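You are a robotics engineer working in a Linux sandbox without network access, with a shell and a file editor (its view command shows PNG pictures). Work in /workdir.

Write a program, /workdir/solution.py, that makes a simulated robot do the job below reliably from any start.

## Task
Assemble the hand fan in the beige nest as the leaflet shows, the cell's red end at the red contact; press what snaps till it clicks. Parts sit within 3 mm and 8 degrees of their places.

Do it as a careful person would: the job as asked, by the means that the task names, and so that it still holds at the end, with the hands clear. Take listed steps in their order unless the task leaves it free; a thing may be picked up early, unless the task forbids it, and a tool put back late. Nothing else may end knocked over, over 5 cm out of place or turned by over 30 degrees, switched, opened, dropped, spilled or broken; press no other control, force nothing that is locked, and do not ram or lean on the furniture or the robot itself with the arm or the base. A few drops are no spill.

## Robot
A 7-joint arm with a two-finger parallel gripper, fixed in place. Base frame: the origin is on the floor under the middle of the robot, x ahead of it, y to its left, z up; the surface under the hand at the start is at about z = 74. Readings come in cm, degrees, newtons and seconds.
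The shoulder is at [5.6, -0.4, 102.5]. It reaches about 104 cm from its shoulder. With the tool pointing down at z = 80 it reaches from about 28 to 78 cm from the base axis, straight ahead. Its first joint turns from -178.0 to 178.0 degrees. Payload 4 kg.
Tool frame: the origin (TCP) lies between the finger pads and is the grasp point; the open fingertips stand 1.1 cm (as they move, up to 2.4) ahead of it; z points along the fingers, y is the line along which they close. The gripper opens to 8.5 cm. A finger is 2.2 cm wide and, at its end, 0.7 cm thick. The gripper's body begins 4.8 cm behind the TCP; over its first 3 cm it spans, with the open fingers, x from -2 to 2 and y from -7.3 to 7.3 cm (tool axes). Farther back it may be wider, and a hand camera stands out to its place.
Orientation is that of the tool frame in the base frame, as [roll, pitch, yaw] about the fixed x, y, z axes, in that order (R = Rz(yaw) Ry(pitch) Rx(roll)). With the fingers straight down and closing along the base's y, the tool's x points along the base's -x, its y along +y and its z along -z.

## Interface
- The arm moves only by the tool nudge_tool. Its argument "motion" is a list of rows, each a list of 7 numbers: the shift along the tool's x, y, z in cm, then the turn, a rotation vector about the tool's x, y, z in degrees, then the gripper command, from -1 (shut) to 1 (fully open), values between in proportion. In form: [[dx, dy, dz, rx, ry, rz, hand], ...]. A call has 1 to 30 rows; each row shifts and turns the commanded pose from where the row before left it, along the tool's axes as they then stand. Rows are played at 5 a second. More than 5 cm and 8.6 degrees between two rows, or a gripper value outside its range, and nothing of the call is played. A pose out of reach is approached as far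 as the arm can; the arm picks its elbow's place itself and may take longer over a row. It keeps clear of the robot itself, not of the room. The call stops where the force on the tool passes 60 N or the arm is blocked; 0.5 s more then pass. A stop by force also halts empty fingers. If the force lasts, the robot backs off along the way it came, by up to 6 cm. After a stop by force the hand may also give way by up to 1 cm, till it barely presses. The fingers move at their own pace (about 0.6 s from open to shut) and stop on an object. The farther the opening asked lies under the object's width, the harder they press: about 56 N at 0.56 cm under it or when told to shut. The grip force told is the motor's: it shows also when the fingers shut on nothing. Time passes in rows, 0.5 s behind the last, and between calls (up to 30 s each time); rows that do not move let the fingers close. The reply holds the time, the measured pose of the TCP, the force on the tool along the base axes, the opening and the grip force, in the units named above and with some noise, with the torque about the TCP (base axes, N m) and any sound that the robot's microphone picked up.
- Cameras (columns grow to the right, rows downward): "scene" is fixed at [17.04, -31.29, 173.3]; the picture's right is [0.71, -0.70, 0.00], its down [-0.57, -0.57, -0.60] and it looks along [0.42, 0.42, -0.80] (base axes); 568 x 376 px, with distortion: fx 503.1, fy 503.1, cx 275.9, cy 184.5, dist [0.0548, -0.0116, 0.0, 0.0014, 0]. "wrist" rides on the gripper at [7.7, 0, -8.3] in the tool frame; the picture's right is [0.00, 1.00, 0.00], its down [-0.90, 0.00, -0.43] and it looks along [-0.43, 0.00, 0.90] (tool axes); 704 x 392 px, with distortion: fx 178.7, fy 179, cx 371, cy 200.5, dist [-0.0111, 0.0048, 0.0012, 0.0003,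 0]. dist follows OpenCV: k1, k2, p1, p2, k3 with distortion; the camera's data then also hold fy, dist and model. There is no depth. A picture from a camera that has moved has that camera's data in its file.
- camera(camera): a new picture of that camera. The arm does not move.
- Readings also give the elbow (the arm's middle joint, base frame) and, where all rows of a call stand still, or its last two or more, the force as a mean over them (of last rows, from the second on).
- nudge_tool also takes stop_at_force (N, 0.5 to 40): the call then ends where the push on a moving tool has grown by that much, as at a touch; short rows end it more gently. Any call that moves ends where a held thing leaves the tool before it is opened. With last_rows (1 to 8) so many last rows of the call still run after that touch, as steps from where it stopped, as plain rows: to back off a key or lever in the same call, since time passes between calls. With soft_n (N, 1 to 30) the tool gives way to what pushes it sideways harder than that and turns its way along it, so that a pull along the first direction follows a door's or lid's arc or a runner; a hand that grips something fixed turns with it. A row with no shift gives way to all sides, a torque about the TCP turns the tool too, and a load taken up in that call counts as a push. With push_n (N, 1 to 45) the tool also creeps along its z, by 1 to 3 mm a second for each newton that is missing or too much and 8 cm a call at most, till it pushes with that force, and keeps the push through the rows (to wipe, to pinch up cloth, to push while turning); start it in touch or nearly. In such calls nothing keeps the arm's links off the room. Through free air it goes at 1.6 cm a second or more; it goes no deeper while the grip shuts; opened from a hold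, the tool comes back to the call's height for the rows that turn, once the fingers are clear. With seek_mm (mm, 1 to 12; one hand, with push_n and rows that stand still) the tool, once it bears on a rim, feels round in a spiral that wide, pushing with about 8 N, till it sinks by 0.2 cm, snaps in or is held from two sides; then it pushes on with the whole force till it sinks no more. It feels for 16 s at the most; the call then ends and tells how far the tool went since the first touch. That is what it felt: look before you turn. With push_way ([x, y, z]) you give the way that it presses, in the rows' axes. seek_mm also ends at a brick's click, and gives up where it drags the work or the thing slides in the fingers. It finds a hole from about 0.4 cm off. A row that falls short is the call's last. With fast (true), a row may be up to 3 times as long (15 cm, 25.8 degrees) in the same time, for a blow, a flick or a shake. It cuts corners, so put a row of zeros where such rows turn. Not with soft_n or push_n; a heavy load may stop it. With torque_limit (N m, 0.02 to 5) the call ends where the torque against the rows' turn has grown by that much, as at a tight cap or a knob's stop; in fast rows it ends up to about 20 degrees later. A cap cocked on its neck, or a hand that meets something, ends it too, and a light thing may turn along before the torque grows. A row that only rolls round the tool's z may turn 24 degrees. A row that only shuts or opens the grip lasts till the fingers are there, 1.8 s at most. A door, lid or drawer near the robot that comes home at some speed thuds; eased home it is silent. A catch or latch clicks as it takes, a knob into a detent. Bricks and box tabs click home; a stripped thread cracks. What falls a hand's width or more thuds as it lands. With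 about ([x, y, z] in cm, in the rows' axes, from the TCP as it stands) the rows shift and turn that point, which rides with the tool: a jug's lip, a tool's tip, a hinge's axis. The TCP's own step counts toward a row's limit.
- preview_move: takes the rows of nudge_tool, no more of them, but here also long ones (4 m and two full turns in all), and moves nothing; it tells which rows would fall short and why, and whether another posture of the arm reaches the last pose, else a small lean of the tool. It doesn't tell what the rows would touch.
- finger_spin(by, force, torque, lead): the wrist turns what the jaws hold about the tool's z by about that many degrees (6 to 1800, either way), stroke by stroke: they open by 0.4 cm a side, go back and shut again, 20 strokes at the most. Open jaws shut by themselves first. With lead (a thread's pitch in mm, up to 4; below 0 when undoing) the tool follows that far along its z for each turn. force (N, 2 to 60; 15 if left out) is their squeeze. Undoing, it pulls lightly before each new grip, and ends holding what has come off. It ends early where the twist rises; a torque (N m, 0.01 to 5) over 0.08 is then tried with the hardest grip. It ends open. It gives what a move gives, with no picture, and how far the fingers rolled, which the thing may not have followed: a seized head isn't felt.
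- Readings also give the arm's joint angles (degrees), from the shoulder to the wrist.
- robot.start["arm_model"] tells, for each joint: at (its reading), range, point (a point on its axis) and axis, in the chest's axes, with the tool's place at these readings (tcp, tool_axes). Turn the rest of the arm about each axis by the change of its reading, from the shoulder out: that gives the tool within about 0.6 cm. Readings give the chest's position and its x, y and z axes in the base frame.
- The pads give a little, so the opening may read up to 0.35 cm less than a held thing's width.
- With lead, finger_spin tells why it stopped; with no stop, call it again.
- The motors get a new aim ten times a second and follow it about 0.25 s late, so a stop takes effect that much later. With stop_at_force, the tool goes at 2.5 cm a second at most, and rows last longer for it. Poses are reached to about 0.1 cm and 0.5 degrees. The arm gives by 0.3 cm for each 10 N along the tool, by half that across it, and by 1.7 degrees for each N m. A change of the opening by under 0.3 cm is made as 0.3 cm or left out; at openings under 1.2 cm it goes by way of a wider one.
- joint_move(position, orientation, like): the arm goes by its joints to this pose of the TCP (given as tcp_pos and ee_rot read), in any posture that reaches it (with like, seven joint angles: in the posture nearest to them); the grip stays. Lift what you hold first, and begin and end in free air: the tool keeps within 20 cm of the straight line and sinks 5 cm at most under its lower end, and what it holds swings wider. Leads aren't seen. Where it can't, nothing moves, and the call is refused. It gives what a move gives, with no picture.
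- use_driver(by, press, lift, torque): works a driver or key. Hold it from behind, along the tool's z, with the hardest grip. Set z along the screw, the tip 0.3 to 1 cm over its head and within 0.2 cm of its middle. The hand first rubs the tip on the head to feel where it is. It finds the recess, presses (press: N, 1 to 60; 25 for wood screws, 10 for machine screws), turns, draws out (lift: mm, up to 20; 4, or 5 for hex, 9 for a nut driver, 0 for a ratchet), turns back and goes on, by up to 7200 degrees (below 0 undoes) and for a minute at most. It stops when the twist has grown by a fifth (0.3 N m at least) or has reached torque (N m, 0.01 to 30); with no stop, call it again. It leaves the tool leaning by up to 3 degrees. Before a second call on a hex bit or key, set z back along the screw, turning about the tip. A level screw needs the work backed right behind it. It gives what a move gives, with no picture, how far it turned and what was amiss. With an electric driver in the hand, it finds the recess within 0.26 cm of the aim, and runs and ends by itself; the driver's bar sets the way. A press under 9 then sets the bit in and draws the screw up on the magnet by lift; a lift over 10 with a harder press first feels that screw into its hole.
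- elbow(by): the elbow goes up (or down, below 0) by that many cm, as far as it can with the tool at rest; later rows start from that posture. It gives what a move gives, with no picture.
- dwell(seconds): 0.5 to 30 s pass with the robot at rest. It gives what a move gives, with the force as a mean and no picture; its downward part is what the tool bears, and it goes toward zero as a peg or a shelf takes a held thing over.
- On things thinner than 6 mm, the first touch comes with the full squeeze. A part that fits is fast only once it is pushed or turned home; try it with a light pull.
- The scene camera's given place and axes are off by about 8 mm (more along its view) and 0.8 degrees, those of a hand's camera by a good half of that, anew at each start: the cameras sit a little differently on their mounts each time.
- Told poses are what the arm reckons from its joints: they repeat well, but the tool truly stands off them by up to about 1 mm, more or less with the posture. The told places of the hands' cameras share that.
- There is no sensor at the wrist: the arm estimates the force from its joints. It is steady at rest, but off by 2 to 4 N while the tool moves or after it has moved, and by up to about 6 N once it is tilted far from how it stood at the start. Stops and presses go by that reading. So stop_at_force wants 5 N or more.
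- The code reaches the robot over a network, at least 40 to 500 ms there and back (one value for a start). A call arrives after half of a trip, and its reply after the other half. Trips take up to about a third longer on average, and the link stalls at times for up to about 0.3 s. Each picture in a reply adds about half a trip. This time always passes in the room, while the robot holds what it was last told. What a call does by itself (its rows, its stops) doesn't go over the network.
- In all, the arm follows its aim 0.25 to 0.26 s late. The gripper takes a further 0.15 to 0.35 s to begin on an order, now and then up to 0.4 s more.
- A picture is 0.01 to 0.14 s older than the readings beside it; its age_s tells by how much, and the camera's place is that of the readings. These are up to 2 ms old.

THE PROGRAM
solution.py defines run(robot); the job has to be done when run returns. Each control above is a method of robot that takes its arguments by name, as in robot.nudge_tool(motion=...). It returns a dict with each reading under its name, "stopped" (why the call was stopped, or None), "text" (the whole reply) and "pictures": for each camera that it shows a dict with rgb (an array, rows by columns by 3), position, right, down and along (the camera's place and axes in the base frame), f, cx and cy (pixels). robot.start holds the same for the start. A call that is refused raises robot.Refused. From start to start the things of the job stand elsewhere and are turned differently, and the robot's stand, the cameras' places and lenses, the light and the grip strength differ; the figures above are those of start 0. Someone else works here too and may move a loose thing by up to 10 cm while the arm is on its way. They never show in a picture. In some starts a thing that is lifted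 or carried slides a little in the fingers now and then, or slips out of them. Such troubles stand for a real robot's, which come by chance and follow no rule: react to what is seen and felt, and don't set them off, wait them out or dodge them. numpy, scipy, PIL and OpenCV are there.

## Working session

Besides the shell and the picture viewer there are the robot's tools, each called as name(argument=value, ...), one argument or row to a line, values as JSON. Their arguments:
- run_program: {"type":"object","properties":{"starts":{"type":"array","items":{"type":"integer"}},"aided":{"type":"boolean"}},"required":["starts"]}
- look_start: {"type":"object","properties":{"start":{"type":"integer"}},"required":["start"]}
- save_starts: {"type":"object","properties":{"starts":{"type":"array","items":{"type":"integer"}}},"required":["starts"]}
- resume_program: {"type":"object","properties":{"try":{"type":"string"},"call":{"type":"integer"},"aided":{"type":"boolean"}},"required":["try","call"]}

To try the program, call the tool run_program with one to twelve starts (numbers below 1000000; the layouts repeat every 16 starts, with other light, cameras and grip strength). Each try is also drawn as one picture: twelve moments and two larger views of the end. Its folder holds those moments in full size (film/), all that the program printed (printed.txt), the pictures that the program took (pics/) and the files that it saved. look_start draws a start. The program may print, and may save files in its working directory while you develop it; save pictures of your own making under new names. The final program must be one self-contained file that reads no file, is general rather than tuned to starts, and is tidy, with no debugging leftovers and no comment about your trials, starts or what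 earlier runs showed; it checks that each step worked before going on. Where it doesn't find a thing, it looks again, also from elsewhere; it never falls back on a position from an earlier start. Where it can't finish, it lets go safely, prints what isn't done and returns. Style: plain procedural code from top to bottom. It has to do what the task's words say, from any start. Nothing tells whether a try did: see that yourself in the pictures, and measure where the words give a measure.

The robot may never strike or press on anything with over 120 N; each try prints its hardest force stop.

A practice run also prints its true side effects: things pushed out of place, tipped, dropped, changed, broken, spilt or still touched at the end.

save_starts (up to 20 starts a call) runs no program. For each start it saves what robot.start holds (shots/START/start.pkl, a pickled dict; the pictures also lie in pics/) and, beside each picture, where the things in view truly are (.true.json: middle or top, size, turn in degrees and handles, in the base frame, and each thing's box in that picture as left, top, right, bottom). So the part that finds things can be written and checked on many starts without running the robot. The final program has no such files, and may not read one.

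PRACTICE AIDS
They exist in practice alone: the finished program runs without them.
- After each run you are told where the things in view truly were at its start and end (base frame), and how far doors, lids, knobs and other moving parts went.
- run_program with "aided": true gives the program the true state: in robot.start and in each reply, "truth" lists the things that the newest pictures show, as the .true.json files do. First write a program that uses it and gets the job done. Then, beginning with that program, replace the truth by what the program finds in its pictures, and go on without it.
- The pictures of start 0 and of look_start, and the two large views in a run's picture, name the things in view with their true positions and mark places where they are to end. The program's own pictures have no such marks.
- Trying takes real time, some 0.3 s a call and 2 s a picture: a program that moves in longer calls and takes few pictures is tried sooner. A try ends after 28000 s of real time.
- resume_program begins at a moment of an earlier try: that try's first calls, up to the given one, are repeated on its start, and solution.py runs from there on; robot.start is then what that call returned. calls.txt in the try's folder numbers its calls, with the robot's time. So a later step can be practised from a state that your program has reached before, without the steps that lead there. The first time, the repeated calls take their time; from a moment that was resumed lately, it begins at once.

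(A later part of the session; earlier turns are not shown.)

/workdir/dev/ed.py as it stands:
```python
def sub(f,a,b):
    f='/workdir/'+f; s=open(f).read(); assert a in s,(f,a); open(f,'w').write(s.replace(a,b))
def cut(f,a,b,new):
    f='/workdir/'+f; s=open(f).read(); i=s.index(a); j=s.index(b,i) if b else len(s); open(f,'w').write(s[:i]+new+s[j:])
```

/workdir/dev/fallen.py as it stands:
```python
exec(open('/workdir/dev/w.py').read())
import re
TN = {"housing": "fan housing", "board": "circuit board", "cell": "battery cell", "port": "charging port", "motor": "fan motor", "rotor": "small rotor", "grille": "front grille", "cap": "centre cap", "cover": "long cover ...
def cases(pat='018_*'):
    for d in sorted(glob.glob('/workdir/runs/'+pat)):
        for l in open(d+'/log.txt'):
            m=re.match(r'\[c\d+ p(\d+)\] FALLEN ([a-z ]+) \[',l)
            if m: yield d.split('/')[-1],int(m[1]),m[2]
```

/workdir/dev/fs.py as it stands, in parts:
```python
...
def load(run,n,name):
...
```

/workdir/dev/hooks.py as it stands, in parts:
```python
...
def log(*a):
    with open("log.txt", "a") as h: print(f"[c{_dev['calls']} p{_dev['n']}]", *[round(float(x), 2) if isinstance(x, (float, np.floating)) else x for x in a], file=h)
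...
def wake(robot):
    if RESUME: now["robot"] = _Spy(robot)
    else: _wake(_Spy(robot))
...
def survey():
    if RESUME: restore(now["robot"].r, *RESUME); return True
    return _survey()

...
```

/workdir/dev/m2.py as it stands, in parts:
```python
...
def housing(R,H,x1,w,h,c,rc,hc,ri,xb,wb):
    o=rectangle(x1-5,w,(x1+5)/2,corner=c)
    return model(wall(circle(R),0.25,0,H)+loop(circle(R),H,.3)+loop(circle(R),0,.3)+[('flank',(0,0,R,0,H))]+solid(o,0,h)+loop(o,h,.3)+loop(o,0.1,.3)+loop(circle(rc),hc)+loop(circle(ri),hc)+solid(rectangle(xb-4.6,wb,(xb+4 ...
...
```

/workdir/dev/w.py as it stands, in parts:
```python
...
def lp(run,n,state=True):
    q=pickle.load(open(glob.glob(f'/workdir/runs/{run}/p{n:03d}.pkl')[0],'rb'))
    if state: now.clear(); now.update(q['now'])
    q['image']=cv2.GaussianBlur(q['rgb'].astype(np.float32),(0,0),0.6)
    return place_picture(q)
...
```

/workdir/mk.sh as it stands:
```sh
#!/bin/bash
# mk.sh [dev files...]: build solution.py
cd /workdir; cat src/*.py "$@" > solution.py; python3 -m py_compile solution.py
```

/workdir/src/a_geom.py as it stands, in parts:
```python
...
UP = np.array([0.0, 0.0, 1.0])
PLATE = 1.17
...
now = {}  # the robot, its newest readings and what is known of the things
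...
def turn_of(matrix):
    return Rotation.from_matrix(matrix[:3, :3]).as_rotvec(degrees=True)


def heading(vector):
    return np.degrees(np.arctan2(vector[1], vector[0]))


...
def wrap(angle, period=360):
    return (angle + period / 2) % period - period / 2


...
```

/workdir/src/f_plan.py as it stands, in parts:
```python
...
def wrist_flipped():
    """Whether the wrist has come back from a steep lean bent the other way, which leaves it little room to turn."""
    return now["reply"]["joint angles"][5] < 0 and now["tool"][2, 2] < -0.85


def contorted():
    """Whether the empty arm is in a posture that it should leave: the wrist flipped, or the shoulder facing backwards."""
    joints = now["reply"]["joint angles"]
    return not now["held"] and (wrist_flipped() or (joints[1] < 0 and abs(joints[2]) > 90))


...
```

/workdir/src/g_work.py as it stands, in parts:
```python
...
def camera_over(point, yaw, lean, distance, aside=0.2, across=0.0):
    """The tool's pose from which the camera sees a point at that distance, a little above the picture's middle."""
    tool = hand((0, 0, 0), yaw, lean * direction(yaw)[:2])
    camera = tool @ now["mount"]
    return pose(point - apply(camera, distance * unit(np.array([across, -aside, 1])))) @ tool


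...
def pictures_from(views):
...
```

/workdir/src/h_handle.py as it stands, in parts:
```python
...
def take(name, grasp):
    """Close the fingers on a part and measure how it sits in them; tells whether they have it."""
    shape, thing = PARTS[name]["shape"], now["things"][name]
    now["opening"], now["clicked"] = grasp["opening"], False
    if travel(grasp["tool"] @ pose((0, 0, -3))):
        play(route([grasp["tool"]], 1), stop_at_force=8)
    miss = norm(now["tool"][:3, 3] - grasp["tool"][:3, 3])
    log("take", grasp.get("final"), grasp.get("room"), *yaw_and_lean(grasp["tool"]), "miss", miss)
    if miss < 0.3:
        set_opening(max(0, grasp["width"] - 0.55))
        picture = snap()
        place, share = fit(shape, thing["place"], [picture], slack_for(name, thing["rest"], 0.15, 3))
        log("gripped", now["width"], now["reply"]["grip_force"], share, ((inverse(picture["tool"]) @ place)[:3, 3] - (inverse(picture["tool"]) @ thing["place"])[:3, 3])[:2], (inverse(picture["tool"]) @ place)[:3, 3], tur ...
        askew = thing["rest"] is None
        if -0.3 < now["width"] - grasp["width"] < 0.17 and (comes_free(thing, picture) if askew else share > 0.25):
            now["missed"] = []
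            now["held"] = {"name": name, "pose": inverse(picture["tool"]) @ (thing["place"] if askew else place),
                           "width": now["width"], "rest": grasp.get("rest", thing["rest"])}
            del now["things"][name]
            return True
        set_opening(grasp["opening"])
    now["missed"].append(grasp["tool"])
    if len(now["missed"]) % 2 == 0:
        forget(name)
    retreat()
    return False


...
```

```bash
cd /workdir && cat > /tmp/a.py <<'E'
exec(open('dev/w.py').read())
ims=[]
for n in (23,24,25):
    p=lp('035_start88',n)
    t=[x for x in p['truth'] if 'motor' in x['name']] if isinstance(p['truth'],list) else None
    print(t)
E
python3 /tmp/a.py; cat dev/fc.py; cat dev/hooks.py | head -90
```

```text
None
None
None
"""fc.py half batches: cache close-view findings"""
exec(open('/workdir/dev/fallen.py').read())
def eps(batches):
  out=[]
  for b in batches:
    for d in sorted(glob.glob(f'/workdir/runs/{b}_*')):
      seen=set()
      for l in open(d+'/log.txt'):
        if d.endswith('023_start56') and 'FAILED red' in l: break
        m=re.search(r'p(\d+)\] look near ([a-z ]+) ([\d.]+) \w+ at \[([^\]]*)\].*TRUE d ([\d.]+) tilt (\d+)',l)
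        if not m: continue
        p=[float(x) for x in m[4].split()]; key=(m[2],round(p[0]/2),round(p[1]/2))
        if key in seen: continue
        seen.add(key); out.append((d.split('/')[-1],int(m[1]),m[2],p,float(m[5])<1,int(m[6])))
  return out
def close(run,n,name,p):
    P=[lp(run,k) for k in (n-2,n-1,n)]; now['things'].pop(name,None)
    now['screens']=[leaflet_body()]+now['screens'][1:]; c=apply(now['housing'],p)
    return [without_the_known(q) for q in P if norm(q['pose'][:3,3]-c)<27 and in_view(q,c[None])[0]],c
if __name__=='__main__':
    R=[]
    for e in eps(sys.argv[2:])[int(sys.argv[1])::2]:
        C,c=close(*e[:4]); f=search(e[2],C,c,0.7)[:1] if C else []
        if f: R.append((*e,f[0]))
    pickle.dump(R,open(f'/workdir/dev/fc{sys.argv[1]}.pkl','wb'))


# ---- dev hooks
import pickle as _pk, time as _time, glob as _glob
np.set_printoptions(precision=3, suppress=True, linewidth=170, legacy="1.25")
_dev = {"n": 0, "truth": {}, "calls": 0}
TN = {"housing": "fan housing", "board": "circuit board", "cell": "battery cell", "port": "charging port", "motor": "fan motor", "rotor": "small rotor", "grille": "front grille", "cap": "centre cap", "cover": "long cover", "knob": "speed knob", "key": "power key", "red contact": "red contact", "black contact": "black contact"}
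_snap = snap
class _Spy:
    def __init__(s, r): s.r = r; s.start = r.start; s.Refused = r.Refused; s.keep(r.start)
    def keep(s, o):
        for t in o.get("truth") or []: _dev["truth"][t["name"]] = {**t, "call": _dev["calls"]}
        if "wrist" in (o.get("pictures") or {}): _dev["rgb"] = o["pictures"]["wrist"]["rgb"]
    def __getattr__(s, k):
        def f(**kw):
            o = getattr(s.r, k)(**kw); _dev["calls"] += 1; s.keep(o)
            if k != "camera":
                with open("replies.txt", "a") as h: h.write(f"#{_dev['calls']} {k} { {a: (b if a != 'motion' else len(b)) for a, b in kw.items()} }\n{o['text']}\n")
                odd = [l for l in o["text"].split("\n") if l.startswith("heard")]
                if o.get("stopped") and "as much as was asked" not in o["stopped"]: odd.append(o["stopped"][:150])
                if odd: log("      !!", *odd)
            return o
        return f
def _state(): return {k: v for k, v in now.items() if k not in ("robot", "reply")}
class _Enough(Exception): pass
def snap():
    if _dev["n"] > _dev.get("limit", 1e9): raise _Enough()
    p = _snap(); _dev["n"] += 1; p["n"] = _dev["n"]
    q = {k: v for k, v in p.items() if k not in ("image", "clear")}; q["rgb"] = _dev["rgb"]; q["truth"] = dict(_dev["truth"])
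    q["now"] = _state(); q["call"] = _dev["calls"]
    _pk.dump(q, open(f"p{_dev['n']:03d}.pkl", "wb"))
    return p
def log(*a):
    with open("log.txt", "a") as h: print(f"[c{_dev['calls']} p{_dev['n']}]", *[round(float(x), 2) if isinstance(x, (float, np.floating)) else x for x in a], file=h)
def truth(name, rel):
    t = _dev["truth"].get(TN[name])
    if not t: return ""
    c = apply(inverse(now["housing"] @ PARTS[name]["seat"]), t["centre"])[:2].round(2) if rel else t["centre"][:2]
    return f"TRUE {c} foot {t['foot_top_z'][0] - (rel and (now['housing'] @ PARTS[name]['seat'])[2, 3] + .03):.1f} yaw {t['yaw']} tilt {t['tilt']}" + (" (old)" if t["call"] != _dev["calls"] else "")
def state(tag):
    r = now["reply"]; h = now.get("held")
    p = (inverse(now["housing"] @ (PARTS[h["name"]]["seat"] if h else np.eye(4))) @ now["tool"] @ (h["pose"] if h else pose((0, 0, tip_length(now["width"])))))[:3, 3]
    log("   ", tag, p.round(2), "F", r["contact_force"], "w", r["gripper_width"], "stop" if r["stopped"] else "")
def checkpoint(name):
    log("=====", name); _pk.dump((_state(), _dev["calls"], _dev["n"]), open(f"ck_{name.split()[0]}.pkl", "wb"))
def restore(robot, run, name):
    st, _dev["calls"], _dev["n"] = _pk.load(open(_glob.glob(f"/workdir/runs/{run}*/ck_{name.split()[0]}.pkl")[0], "rb"))
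    now.clear(); now.update(st); now["robot"] = _Spy(robot); play([])
_wake = wake
def wake(robot):
    if RESUME: now["robot"] = _Spy(robot)
    else: _wake(_Spy(robot))
RESUME = None
_install, _survey = install, survey
def install(name):
    if name not in now["loose"]: return True
    checkpoint(name); return _install(name)
def survey():
    if RESUME: restore(now["robot"].r, *RESUME); return True
    return _survey()

def describe(name, p):
    if p is None: return ""
    t = _dev["truth"].get(TN[name]); m = middle_of(name, p)
    return f"at {apply(inverse(now['housing']), m).round(1)} tilt {np.degrees(np.arccos(np.clip(p[2, 2], -1, 1))):.0f}" + (f" TRUE d {norm(m - t['centre']):.1f} tilt {t['tilt']}" + (" (old)" if t["call"] != _dev["calls"] else "") if t else "")

_install2 = install
def install(name):
    _dev["limit"] = _dev["n"] + LIMIT
    try:
        if _install2(name): return True
    except _Enough: pass
    _dev["limit"] = 1e9
    log("FAILED", name); print("FAILED", name)
    if not SKIP or name == "housing": return False
    if now["held"]: lay(name, now["held"]["rest"])
    now["things"].pop(name, None); now["loose"].remove(name); return True
SKIP = False
LIMIT = 220
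```

```bash
cd /workdir && cat src/g_work.py; grep -n "def calibrate" -A48 src/e_find.py; head -12 runs/035_start90/log.txt | cut -c1-200
```

```text
# ---------------------------------------------------------------- looking round

STATIONS = [(38, 38, 20), (38, 60, 25), (30, 72, 35), (0, 60, 25), (-38, 64, 28), (-38, 38, 20), (0, 36, 15)]
MORE_STATIONS = [(-60, 50, 20), (-20, 50, 20), (-25, 70, 35), (18, 48, 20), (55, 44, 30)]
NEST_VIEWS = [(0, 30, 17), (0, -5, 17), (80, 10, 24), (140, 0, 20), (-80, 10, 24), (-140, 0, 20)]


def camera_over(point, yaw, lean, distance, aside=0.2, across=0.0):
    """The tool's pose from which the camera sees a point at that distance, a little above the picture's middle."""
    tool = hand((0, 0, 0), yaw, lean * direction(yaw)[:2])
    camera = tool @ now["mount"]
    return pose(point - apply(camera, distance * unit(np.array([across, -aside, 1])))) @ tool


def station_pose(angle, radius, lean):
    """The tool's pose high above the table, at a bearing and a distance from the shoulder."""
    point = SHOULDER + radius * direction(angle)
    return hand((*point[:2], TABLE + 19), angle, lean * direction(angle)[:2])


def pictures_from(views):
    pictures = []
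    for view in views:
        move(view)
        if contorted():
            unwind()
            move(view)
        raise_elbow()
        pictures.append(snap())
    return pictures


def best_sighting(thing, pictures, middle, span):
    found = [seen for picture in pictures for seen in sightings(thing, picture, middle, span)]
    return max(found, key=lambda seen: seen["quality"], default={"quality": 0})


def find_nest(pictures):
    """Find the nest and calibrate the camera on it; gives the pictures taken for that, or None."""
    seen = best_sighting(NEST, pictures, (55, 5), 30)
    if seen["quality"] < 0.05:
        return None
    now["nest"] = seen["place"]
    for _ in range(2):
        views = pictures_from(camera_over(now["nest"][:3, 3] + PLATE * UP, *view) for view in NEST_VIEWS)
        if calibrate(views):
            note(now["reply"])
            return views
    return None


def table_edge(pictures, way):
    """The point where the table ends, going one way from the nest."""
    middle = now["nest"][:3, 3] - (5, 0, 0)
    points = middle + np.arange(0, 90, 0.5)[:, None, None] * way + np.arange(-22, 23)[:, None] * np.cross(UP, way)
    values, seen = np.array([agreement(picture, points, 0) for picture in pictures]).swapaxes(0, 1)
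    table = np.sum((values > 0.1) * seen, axis=(0, 2)) > 0.25 * seen.sum(axis=(0, 2))
    ends = [k for k in range(len(table)) if k > 40 and not table[k:k + 6].any()]
    return middle + 0.5 * min(ends, default=len(table)) * way


def leaflet_body():
    """The room that the leaflet and its stand take up, with a margin."""
    return joined([(LEAFLET["shape"], now["leaflet"])])["solids"][0] + (0, 0, 0, 1.0)


def survey():
    """Find the leaflet, the nest and the parts; tells whether the work can begin."""
    pictures, views = [], None
    for stations in (STATIONS[::1 if now["tool"][1, 3] > 0 else -1], MORE_STATIONS):
        pictures += pictures_from(station_pose(*station) for station in stations)
        leaflet = best_sighting(LEAFLET, pictures, (80, 5), 30)
        log("leaflet", leaflet["quality"])
        if leaflet["quality"] > 0.03:
            now["leaflet"] = leaflet["place"]
            now["screens"] = [leaflet_body()]
            views = find_nest(pictures)
        if views:
            break
    else:
        return False
    for picture in pictures + views:
        place_picture(picture)
    shares = [fit(NEST["shape"], now["nest"] @ flat(0, 0, 0, turn), views, (0.01, 0.01, 0, 0, 0, 0), (1.2,))[1] for turn in (0, 180)]
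    now["nest"] = now["nest"] @ flat(0, 0, 0, 180 * np.argmax(shares))
    now["housing"] = now["nest"] @ HOUSING_IN_NEST
    now["leaflet"] = fit(LEAFLET["shape"], now["leaflet"], pictures + views, (1, 1, 0, 0, 0, 2), (6, 4, 3, 2))[0]
    left, near, right = (table_edge(pictures + views, direction(angle)) for angle in (90, 180, 270))
    now["table"] = np.array([(0, 1, 0, left[1]), (-1, 0, 0, -near[0]), (0, -1, 0, -right[1])])
    now["screens"] = [leaflet_body(), np.array([(0, -1, 0, -left[1]), (0, 0, 1, 300)])]
    blocks = [model(block(rectangle(length + 0.4, width + 0.4, x, y), 0, PLATE + 1.3)) for x, y, length, width in NEST_BLOCKS]
    now["fixtures"] = now["screens"] + [bulk(body, now["nest"]) for body in [NEST_PLATE] + blocks]
    for picture in pictures + views[:2]:
        update(picture)
    log("survey", True, shares, now["table"][:, 3], now["nest"][:3, 3], heading(now["nest"][:3, 0]), {k: round(v["quality"], 2) for k, v in now["things"].items()})
    return True
167:def calibrate(pictures):
168-    """Work out how the camera truly sits on the hand, from the nest's screws. Tells whether they agree."""
169-    readings = np.array([picture["reading"] for picture in pictures])
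170-    told = np.array([picture["told"] for picture in pictures])
171-    matrix = np.vstack([np.c_[reading[:3, :3], np.eye(3)[:, :2]] for reading in readings])
172-    offsets = np.linalg.lstsq(matrix, (told - readings)[:, :3, 3].ravel(), rcond=None)[0]
173-    now["mount"] = pose(offsets[:3], Rotation.from_matrix((inverse(readings) @ told)[:, :3, :3]).mean().as_rotvec(degrees=True))
174-    now["bias"] = np.r_[offsets[3:], 0]
175-    views = [{**picture, "pose": picture["told"]} for picture in pictures]
176-    places = [fit(NEST_PLATE, now["nest"], [view], (2, 2, 1, 0, 0, 5), (18, 12, 8, 5, 3, 2))[0] for view in views]
177-    middle = np.median([(*place[:2, 3], heading((inverse(now["nest"]) @ place)[:3, 0])) for place in places], axis=0)
178-    now["nest"] = flat(*middle[:2], TABLE, heading(now["nest"][:3, 0]) + middle[2])
179-    values = np.r_[np.zeros(6), now["nest"][:2, 3], heading(now["nest"][:3, 0])]
180-
181-    def misses(values):
182-        screws, correction = apply(flat(*values[6:8], TABLE, values[8]), SCREWS), pose(values[:3], values[3:6])
183-        return np.concatenate([project({**views[k], "pose": views[k]["told"] @ correction}, screws[n]) - pixel for k, n, pixel in found])
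184-
185-    for span in (0.7, 0.5, 0.3):
186-        found = [(k, n, find_screw(view, screw, span)) for k, view in enumerate(views) for n, screw in enumerate(apply(places[k], SCREWS))]
187-        found = [entry for entry in found if entry[2] is not None]
188-        if len(found) < 14:
189-            return False
190-        values = least_squares(misses, values, loss="cauchy", f_scale=2 if span > 0.6 else 0.3).x
191-        views = [{**view, "pose": view["told"] @ pose(values[:3], values[3:6])} for view in views]
192-        places = [flat(*values[6:8], TABLE, values[8])] * len(views)
193-    now["correction"], now["nest"] = pose(values[:3], values[3:6]), flat(*values[6:8], TABLE, values[8])
194-    return np.median(np.abs(misses(values))) < 0.3
195-
196-
[c14 p7] leaflet 0.8
[c16 p7] !! unwind [-12.1, 13.6, 0.0, 112.2, 0.7, 18.2, -50.8] [ 58.43 -11.29 100.  ]
[c18 p7] !! unwound [-18.4, 33.7, -11.2, 69.1, 6.3, 77.9, -4.2]
[c34 p13] survey True [0.7076159906623869, 0.3901018922852984] [ 51.05  -18.185  69.95 ] [53.685 -8.95  74.   ] -88.7 {'rotor': 0.73, 'key': 0.9, 'black contact': 0.71, 'cover': 0.7, 'housing': 0.69, 
[c34 p13] ===== housing
[c38 p14] seen housing (True, 0.56, array([43.346, 28.583, 75.725]), array([-0.003,  0.235,  0.   ])) TRUE [43.4, 28.6] foot 74.0 yaw 84.0 tilt 0
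[c40 p14] take True 1.95 84.97 [ 0. -0.] miss 0.05
[c42 p15] gripped 4.01 28.3 0.94 [0.02  0.112] [-6.221  0.143  2.406] [0.  0.  0.9]
[c45 p16]   held 0.78 [-0.006  0.011] 0.04 err [-0.01 -0.04  1.95] TRUE [7.1  0.11] foot 1.9 yaw -90.0 tilt 1
[c47 p16]     touch [-0.03 -0.01 -0.02] F [-0.5, -0.9, -1.3] w 4.01 stop
[c51 p17] SEATED housing 0.91 0 [ 0.    -0.011] -0.01 housing [-0.014  0.03 ] -0.07 TRUE [7.1  0.21] foot 0.0 yaw -90.0 tilt 0
[c51 p17] ===== motor
```

```bash
cd /workdir && cat > dev/cal.py <<'E'
exec(open('/workdir/dev/w.py').read())
import re
for d in sorted(glob.glob('/workdir/runs/03[45]_*')+glob.glob('/workdir/runs/02[0-2]_*')):
    try: st=pickle.load(open(d+'/ck_housing.pkl','rb'))[0]
    except Exception as e: continue
    q=pickle.load(open(sorted(glob.glob(d+'/p0*.pkl'))[12],'rb'))
    t=[v for k,v in q['truth'].items() if 'nest' in k][0]
    c=st['correction']; m=st['mount']
    rot=m[:3,:3]@turn_of(c); sh=m[:3,:3]@c[:3,3]
    L=open(d+'/log.txt').read()
    g=[]
    for l in L.split('\n'):
        if 'gripped 4.0' in l:
            a=re.findall(r'\[([^\]]*)\]',l)[1:]
            g.append((float(a[1].split()[1]),float(a[2].split()[2])))
    print(d[-11:],'nest %.2f true %s d'%(heading(st['nest'][:3,0]),t['yaw']),(st['nest'][:2,3]-t['centre'][:2]).round(2),'rot',rot.round(2),'sh',sh.round(2),'grip y,yaw',np.median(g,axis=0).round(2),'nudged',L.count('nudged'))
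E
python3 dev/cal.py
```

```text
Traceback (most recent call last):
  File "/workdir/dev/cal.py", line 7, in <module>
    t=[v for k,v in q['truth'].items() if 'nest' in k][0]
      ~~~~~~~~~~~~~~~~~~~~~~~~~~~~~~~~~~~~~~~~~~~~~~~~^^^
IndexError: list index out of range
```

```bash
cd /workdir && python3 - <<'E'
import pickle
q=pickle.load(open('/workdir/runs/035_start90/p013.pkl','rb'))
for k,v in q['truth'].items(): print(k, {a:b for a,b in v.items() if a in('centre','yaw','size')})
E
```

```text
fan housing {'centre': [43.4, 28.6, 75.5], 'size': [24.0, 10.0, 3.0], 'yaw': 84.0}
circuit board {'centre': [70.1, -34.7, 74.9], 'size': [3.2, 2.9, 1.8], 'yaw': 172.0}
red contact {'centre': [71.8, -12.2, 74.9], 'size': [0.7, 2.4, 1.9], 'yaw': -45.0}
black contact {'centre': [62.7, -11.5, 74.9], 'size': [0.7, 2.4, 1.9], 'yaw': -148.0}
battery cell {'centre': [59.2, -41.9, 74.9], 'size': [6.5, 1.8, 1.8], 'yaw': 95.0}
charging port {'centre': [40.4, -20.5, 75.0], 'size': [1.0, 1.6, 2.1], 'yaw': 41.0}
fan motor {'centre': [63.3, -30.6, 75.2], 'size': [2.4, 2.4, 2.3], 'yaw': 73.0}
small rotor {'centre': [56.0, 13.4, 74.8], 'size': [8.0, 7.9, 1.7], 'yaw': -80.0}
front grille {'centre': [87.7, 15.6, 75.0], 'size': [10.0, 10.0, 2.1], 'yaw': -82.0}
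centre cap {'centre': [71.0, 16.4, 74.6], 'size': [3.3, 3.3, 1.2], 'yaw': -31.0}
long cover {'centre': [43.1, -38.1, 74.8], 'size': [13.9, 4.0, 1.7], 'yaw': -67.0}
speed knob {'centre': [68.5, -28.2, 74.7], 'size': [1.4, 1.4, 2.0], 'yaw': -115.0}
power key {'centre': [67.6, -3.1, 74.6], 'size': [1.2, 1.2, 1.6], 'yaw': 12.0}
leaflet {'centre': [85.2, -13.3, 87.3], 'size': [42.0, 19.3, 26.5], 'yaw': -93.0}
```

```bash
cd /workdir && python3 - <<'E'
s=open('dev/cal.py').read()
s=s.replace("    t=[v for k,v in q['truth'].items() if 'nest' in k][0]\n","    ty=re.findall(r'SEATED housing.*yaw (\\S+)',open(d+'/log.txt').read())\n")
s=s.replace("'nest %.2f true %s d'%(heading(st['nest'][:3,0]),t['yaw']),(st['nest'][:2,3]-t['centre'][:2]).round(2),","'nest %.2f'%heading(st['nest'][:3,0]),ty[-1:],")
open('dev/cal.py','w').write(s)
E
python3 dev/cal.py
```

```text
020_start32 nest -90.00 ['-90.0'] rot [ 0.   -0.06 -0.3 ] sh [-0.46 -0.54  1.  ] grip y,yaw [0.02 0.  ] nudged 0
020_start36 nest -90.15 ['-90.0'] rot [ 0.27 -0.14  0.23] sh [-0.33  0.28 -0.22] grip y,yaw [0.03 0.  ] nudged 0
020_start38 nest -90.06 ['-90.0'] rot [ 0.53 -0.06  0.39] sh [ 0.59  0.22 -0.47] grip y,yaw nan nudged 0
020_start39 nest -89.69 ['-90.0'] rot [-0.02 -0.13 -0.06] sh [ 0.22  0.22 -0.66] grip y,yaw nan nudged 0
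020_start40 nest -89.86 ['-90.0'] rot [-0.07  0.19 -0.54] sh [ 0.12 -0.17  0.08] grip y,yaw [0.02 0.  ] nudged 0
020_start41 nest -90.27 ['-90.0'] rot [-0.33  0.19  0.19] sh [ 0.59 -0.35 -0.91] grip y,yaw [-0.   -0.05] nudged 0
021_start42 nest -90.39 ['-90.0'] rot [-0.62 -0.24  0.3 ] sh [ 0.16 -0.22 -0.49] grip y,yaw [-0.12 -0.6 ] nudged 0
021_start43 nest -89.70 ['-90.0'] rot [-0.01 -0.41 -0.21] sh [-0.02  0.19  0.08] grip y,yaw [0.06 0.3 ] nudged 0
021_start44 nest -90.03 ['-90.0'] rot [-0.18 -0.01 -0.21] sh [-0.3  -0.12  0.47] grip y,yaw [0.04 0.05] nudged 0
021_start45 nest -89.79 ['-90.0'] rot [-0.61  0.02 -0.15] sh [0.29 0.26 0.36] grip y,yaw [0.03 0.35] nudged 0
021_start46 nest -90.04 ['-90.0'] rot [0.06 0.14 0.51] sh [ 0.18 -0.27 -0.07] grip y,yaw [-0.01  0.  ] nudged 0
021_start47 nest -90.05 ['-90.0'] rot [-0.16  0.3   0.7 ] sh [ 0.06 -0.17 -0.31] grip y,yaw nan nudged 1
021_start48 nest -90.06 ['-90.0'] rot [ 0.02  0.21 -0.13] sh [ 0.17 -0.03  0.26] grip y,yaw [0. 0.] nudged 3
021_start50 nest -89.67 ['-90.0'] rot [0.12 0.08 0.1 ] sh [0.16 0.19 0.39] grip y,yaw [0.03 0.1 ] nudged 0
022_start33 nest -89.71 ['-90.0'] rot [ 0.27 -0.18 -0.1 ] sh [ 0.   -0.24  0.62] grip y,yaw [0.02 0.  ] nudged 0
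022_start34 nest -90.21 ['-90.0'] rot [0.06 0.29 0.23] sh [ 0.03  0.49 -0.05] grip y,yaw [-0.02 -0.15] nudged 0
022_start35 nest -89.48 ['-90.0'] rot [ 0.01  0.43 -0.98] sh [-0.3   0.16 -0.53] grip y,yaw [0.05 0.3 ] nudged 5
022_start42 nest -90.29 ['-90.0'] rot [-0.57 -0.22  0.2 ] sh [ 0.15 -0.21 -0.5 ] grip y,yaw [ 0.02 -0.1 ] nudged 1
022_start43 nest -89.64 ['-90.0'] rot [-0.04 -0.34 -0.29] sh [-0.05  0.17  0.06] grip y,yaw [ 0.07 -0.1 ] nudged 0
022_start49 nest -90.07 ['-90.0'] rot [ 0.3  -0.13 -0.25] sh [-0.07  0.32 -0.12] grip y,yaw [0.03 0.3 ] nudged 1
022_start51 nest -90.36 ['-90.0'] rot [-0.63 -0.3   0.35] sh [-0.3   0.27  0.09] grip y,yaw [ 0.05 -0.15] nudged 0
022_start53 nest -90.02 ['-90.0'] rot [ 0.43 -0.76  0.22] sh [ 0.31  0.23 -0.39] grip y,yaw [0.02 0.1 ] nudged 0
034_start72 nest -89.90 ['-90.0'] rot [ 0.09 -0.19  0.36] sh [-0.38 -0.01  0.57] grip y,yaw [-0.02  0.05] nudged 0
034_start73 nest -89.70 ['-90.0'] rot [ 0.26 -0.42 -0.22] sh [-0.06 -0.18 -0.56] grip y,yaw [0.03 0.  ] nudged 1
034_start74 nest -90.18 ['-90.0'] rot [ 0.21 -0.05  0.09] sh [-0.03 -0.1   0.5 ] grip y,yaw [ 0.  -0.1] nudged 6
034_start75 nest -89.77 ['-90.0'] rot [ 0.81 -0.32 -0.45] sh [ 0.66  0.13 -0.69] grip y,yaw [ 0.02 -0.2 ] nudged 1
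034_start76 nest -90.19 ['-90.0'] rot [-0.22 -0.18  0.15] sh [0.09 0.56 0.74] grip y,yaw [-0.02  0.05] nudged 2
034_start77 nest -90.16 ['-90.0'] rot [-0.25 -0.24  0.47] sh [-0.06 -0.05  0.31] grip y,yaw [ 0.   -0.05] nudged 0
034_start78 nest -90.29 ['-90.0'] rot [-0.37 -0.31  0.05] sh [0.42 0.08 0.01] grip y,yaw [ 0.03 -0.15] nudged 0
034_start79 nest -89.79 ['-90.0'] rot [-0.   -0.02 -0.02] sh [-0.56 -0.18  1.02] grip y,yaw [0.04 0.1 ] nudged 3
034_start80 nest -89.81 ['-90.0'] rot [ 0.05  0.11 -0.04] sh [-0.21  0.26  0.29] grip y,yaw [0. 0.] nudged 0
034_start81 nest -89.90 ['-90.0'] rot [-0.    0.02 -0.01] sh [-0.06 -0.25  0.76] grip y,yaw [0.05 0.05] nudged 0
034_start82 nest -89.33 ['-90.0'] rot [-0.27  0.03 -0.98] sh [0.35 0.37 0.23] grip y,yaw [0.05 0.15] nudged 0
034_start83 nest -89.70 ['-90.0'] rot [ 0.2  -0.32 -0.81] sh [ 0.15 -0.26  0.38] grip y,yaw [0.03 0.  ] nudged 0
035_start79 nest -89.74 ['-90.0'] rot [-0.03 -0.11 -0.04] sh [-0.52 -0.19  0.96] grip y,yaw [0.06 0.  ] nudged 0
035_start84 nest -90.26 ['-90.0'] rot [-0.54  0.39  0.24] sh [-0.27 -0.17  0.07] grip y,yaw nan nudged 1
035_start85 nest -91.41 ['-90.0'] rot [0.03 0.4  1.34] sh [-0.02  0.32  0.05] grip y,yaw [-0.  -0.2] nudged 8
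035_start86 nest -89.63 ['-90.0'] rot [-0.1  -0.28 -0.56] sh [ 0.74  0.27 -0.6 ] grip y,yaw [0.06 0.  ] nudged 1
035_start87 nest -90.09 ['-90.0'] rot [ 0.15 -0.55  0.25] sh [ 0.15  0.55 -0.24] grip y,yaw [0.03 0.5 ] nudged 3
035_start88 nest -90.53 ['-90.0'] rot [ 0.24 -0.7   0.47] sh [0.05 0.17 0.19] grip y,yaw [0.01 0.3 ] nudged 0
035_start89 nest -89.92 ['-90.0'] rot [-0.37 -0.43 -0.6 ] sh [ 0.18  0.18 -0.51] grip y,yaw nan nudged 0
035_start90 nest -88.70 ['-90.0'] rot [ 0.24  0.16 -1.41] sh [ 0.61 -0.08 -0.88] grip y,yaw [0.07 0.9 ] nudged 20
035_start91 nest -90.06 ['-90.0'] rot [ 0.29 -0.73  0.09] sh [-0.17  0.1   0.15] grip y,yaw [0.02 0.  ] nudged 0
035_start92 nest -90.20 ['-90.0'] rot [-0.04 -0.19  0.05] sh [ 0.32 -0.17 -0.46] grip y,yaw [-0.03  0.  ] nudged 0
035_start93 nest -89.73 ['-90.0'] rot [ 0.34  0.05 -0.1 ] sh [ 0.02 -0.14 -0.55] grip y,yaw nan nudged 0
035_start94 nest -90.13 ['-90.0'] rot [ 0.2  -0.    0.28] sh [-0.17  0.08  0.39] grip y,yaw [ 0.  -0.1] nudged 0
numpy/_core/fromnumeric.py:3860: RuntimeWarning: Mean of empty slice.
  return _methods._mean(a, axis=axis, dtype=dtype,
numpy/_core/_methods.py:144: RuntimeWarning: invalid value encountered in scalar divide
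  ret = ret.dtype.type(ret / rcount)
```

```bash
cd /workdir && cat dev/jj.py; python3 dev/jj.py 035_start90 10 34 110; grep -n "def find_screw" -A22 src/e_find.py; grep -n "def place_picture" -A25 src/*.py | cut -d- -f3- | head -60
```

```text
import sys,re
t=open(f'/workdir/runs/{sys.argv[1]}/replies.txt').read()
for b in re.split(r'\n(?=#\d+ )','\n'+t)[1:]:
    n=int(b[1:].split()[0])
    if int(sys.argv[2])<=n<=int(sys.argv[3]):
        g=lambda k:(re.search(k+r': (\[[^\]]*\])',b) or [0,''])[1]
        extra=[l for l in b.split('\n')[1:] if l and not re.match(r'(time_s|tcp_pos|ee_rot|contact_force|ft_torque|gripper_width|grip_force|joint angles|elbow:|chest)',l)]
        print(b.split('\n')[0][:46].replace("nudge_tool {'motion':",''),g('tcp_pos'),g('ee_rot'),g('joint angles'),' '.join(extra)[:int(sys.argv[4]) if len(sys.argv)>4 else 0])
#11  5} [52.87, 36.86, 92.97] [179.9, -25.4, 38.2] [35.2, 29.7, -4.3, 95.7, 4.6, 29.4, -3.7] joints allow a turn about the tool's z of: [220.0, -220.0]
#13  6} [35.57, 23.31, 93.09] [180.0, -20.1, 38.1] [31.6, 6.7, -7.1, 128.1, 2.1, 25.2, -2.1] joints allow a turn about the tool's z of: [220.0, -250.0]
#15  9} [45.75, -8.59, 80.38] [-180.0, -29.7, 0.1] [-30.3, 32.4, -14.1, 140.9, 6.7, -20.7, 13.4] joints allow a turn about the tool's z of: [270.0, -230.0]
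#16  13} [58.43, -11.29, 100.0] [-150.9, -22.3, -68.2] [-12.1, 13.6, 0.0, 112.2, 0.7, 18.2, -50.8] joints allow a turn about the tool's z of: [190.0, -290.0]
#17 joint_move {'position': [58.40498447949667 [58.41, -11.3, 100.02] [-150.9, -22.4, -68.2] [-12.2, 13.6, 0.0, 112.2, 0.7, 18.1, -50.7] 
#18  10} [58.39, -11.29, 100.03] [-180.0, 0.2, -11.9] [-18.4, 33.7, -11.2, 69.1, 6.3, 77.9, -4.2] joints allow a turn about the tool's z of: [210.0, -210.0]
#19  7} [45.87, -8.58, 80.33] [-179.8, -30.1, 0.0] [-30.5, 32.7, -14.0, 141.0, 7.7, -21.4, 12.7] joints allow a turn about the tool's z of: [270.0, -230.0]
#21  6} [50.18, -8.65, 83.72] [179.7, 5.0, -0.1] [-13.9, 36.7, -5.3, 97.3, 5.5, 51.1, 5.7] joints allow a turn about the tool's z of: [240.0, -220.0]
#23  12} [52.25, -13.07, 89.49] [179.9, -10.2, 80.1] [-43.4, 37.9, -34.4, 90.5, 12.0, 58.1, 88.5] joints allow a turn about the tool's z of: [320.0, -130.0]
#24 elbow {'by': 20} [52.23, -13.04, 89.47] [-180.0, -10.2, 80.1] [-29.2, 33.8, -10.8, 91.1, -4.8, 57.5, 102.8] out of reach, approached as far as the arm can: row 1
#26  10} [55.27, -10.42, 86.23] [-180.0, -0.2, 140.0] [-24.3, 38.9, -19.9, 89.4, 15.1, 54.6, 139.6] joints allow a turn about the tool's z of: [360.0, -70.0]
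#28  30} [52.18, -4.26, 89.51] [180.0, -10.2, -79.9] [31.5, 34.5, 46.2, 100.1, -18.5, 52.5, -60.3] joints allow a turn about the tool's z of: [150.0, -310.0]
#29  1} [52.21, -4.25, 89.6] [-179.9, -10.2, -79.9] [31.5, 34.4, 46.3, 100.0, -18.4, 52.6, -60.3] mean force: [-0.77, -0.12, -1.36] joints allow a turn about the tool's z of: [150.0, -310.0]
#30 elbow {'by': 20} [52.24, -4.25, 89.61] [-179.9, -10.2, -79.9] [22.4, 31.0, 31.4, 99.6, -7.4, 50.8, -70.5] out of reach, approached as far as the arm can: row 1
#32  10} [55.16, -6.79, 86.21] [179.9, 0.2, -140.1] [15.9, 40.3, 39.4, 92.8, -29.4, 57.6, -107.1] joints allow a turn about the tool's z of: [90.0, -360.0]
#33 elbow {'by': 20} [55.19, -6.76, 86.22] [179.9, 0.2, -140.0] [6.0, 37.1, 22.4, 92.3, -16.8, 53.8, -117.6] out of reach, approached as far as the arm can: row 1
150:def find_screw(picture, point, span):
151-    """Where the picture shows the dark socket of a screw near a point, if it does."""
152-    steps = np.arange(-span - 0.8, span + 0.8, 1 / 30)
153-    places = point + np.dstack(np.meshgrid(steps, steps, 0.0))
154-    if unit(picture["pose"][:3, 3] - point)[2] < 0.6 or not in_view(picture, places[12:-12:10, 12:-12:10]).all():
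155-        return None
156-    patch = sample(picture["image"][..., 0], project(picture, places), cv2.INTER_CUBIC)
157-    darkness = cv2.GaussianBlur(patch, (0, 0), 9) - cv2.GaussianBlur(patch, (0, 0), 3.6)
158-    inner = darkness[24:-24, 24:-24]
159-    row, column = np.add(np.unravel_index(inner.argmax(), inner.shape), 24)
160-    if darkness[row, column] < 8:
161-        return None
162-    peak = [np.clip((a - c) / (2 * (a + c - 2 * b) - 1e-6), -1, 1) / 30
163-            for a, b, c in (darkness[row, column - 1:column + 2], darkness[row - 1:row + 2, column])]
164-    return project(picture, places[row, column] + (*peak, 0))
165-
166-
167-def calibrate(pictures):
168-    """Work out how the camera truly sits on the hand, from the nest's screws. Tells whether they agree."""
169-    readings = np.array([picture["reading"] for picture in pictures])
170-    told = np.array([picture["told"] for picture in pictures])
171-    matrix = np.vstack([np.c_[reading[:3, :3], np.eye(3)[:, :2]] for reading in readings])
172-    offsets = np.linalg.lstsq(matrix, (told - readings)[:, :3, 3].ravel(), rcond=None)[0]
src/d_arm.py:103:def place_picture(picture):
    """Give a picture its true pose, by what is known of the camera's mount."""
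    picture["pose"] = picture["told"] @ now["correction"]
    picture["tool"] = picture["told"] @ inverse(now["mount"])
    picture["clear"] = finger_mask(picture)
    return picture


def snap():
    shot = now["robot"].camera(camera="wrist")["pictures"]["wrist"]
    picture = {key: shot[key] for key in ("f", "fy", "cx", "cy", "dist")}
    picture.update(told=told_pose(shot), width=now["width"], reading=pose(-now["bias"]) @ now["tool"],
                   image=cv2.GaussianBlur(shot["rgb"].astype(np.float32), (0, 0), 0.6))
    return place_picture(picture)


def wake(robot):
    now.clear()
    now.update(robot=robot, bias=np.zeros(3), correction=np.eye(4), opening=8.5, screens=[], things={},
               loose=list(PARTS), fitted={}, fixtures=[], built=[], missed=[], held=None, clicked=False, gauge=0.0)
    now["last seen"] = {}
    note(robot.start)
    now["mount"] = inverse(now["tool"]) @ told_pose(robot.start["pictures"]["wrist"])
```

```bash
cd /workdir
python3 - <<'E'
exec(open('dev/ed.py').read())
sub('src/f_plan.py','''    return now["reply"]["joint angles"][5] < 0 and now["tool"][2, 2] < -0.85''','''    joints = now["reply"]["joint angles"]
    return joints[5] < 0 and abs(wrap(joints[4])) > 60 and now["tool"][2, 2] < -0.85''')
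sub('src/h_handle.py','''-0.3 < now["width"] - grasp["width"] < 0.17 and''','''-0.3 < now["width"] - grasp["width"] < max(0.17, 0.045 * grasp["width"]) and''')
E
cat > dev/e8.py <<'E'


def run(robot):
    wake(robot)
    survey()
    extra = [(90, 0, 17, 10), (90, 0, 17, -10), (90, 0, 20, 0), (0, 0, 18, 13), (0, 0, 18, -13), (-90, 0, 17, -10), (-90, 0, 17, 10)]
    pictures_from(camera_over(now["nest"][:3, 3] + PLATE * UP + (0, y, 0), a, b, c) for a, b, c, y in extra)
E
./mk.sh dev/hooks.py dev/e8.py; grep -h "joint angles" runs/0{26,27,28,29,30,31,32,33}_*/replies.txt | python3 -c "
import sys,re
for l in sys.stdin:
    j=eval(l.split(':',1)[1])
    if j[5]<-30: print(round(j[4],-1))
" | sort -n | uniq -c | tr '\n' ';'
```

```text
      2 -170.0;      1 -160.0;      2 -150.0;      1 -130.0;      1 -120.0;      9 -110.0;      8 -100.0;      4 -90.0;      3 -20.0;      3 -10.0;      1 0.0;      5 10.0;      4 30.0;      1 40.0;     14 50.0;      7 60.0;    244 90.0;    256 100.0;    397 110.0;    128 120.0;     37 130.0;     51 140.0;    228 150.0;    260 160.0;     73 170.0;      3 180.0;
```

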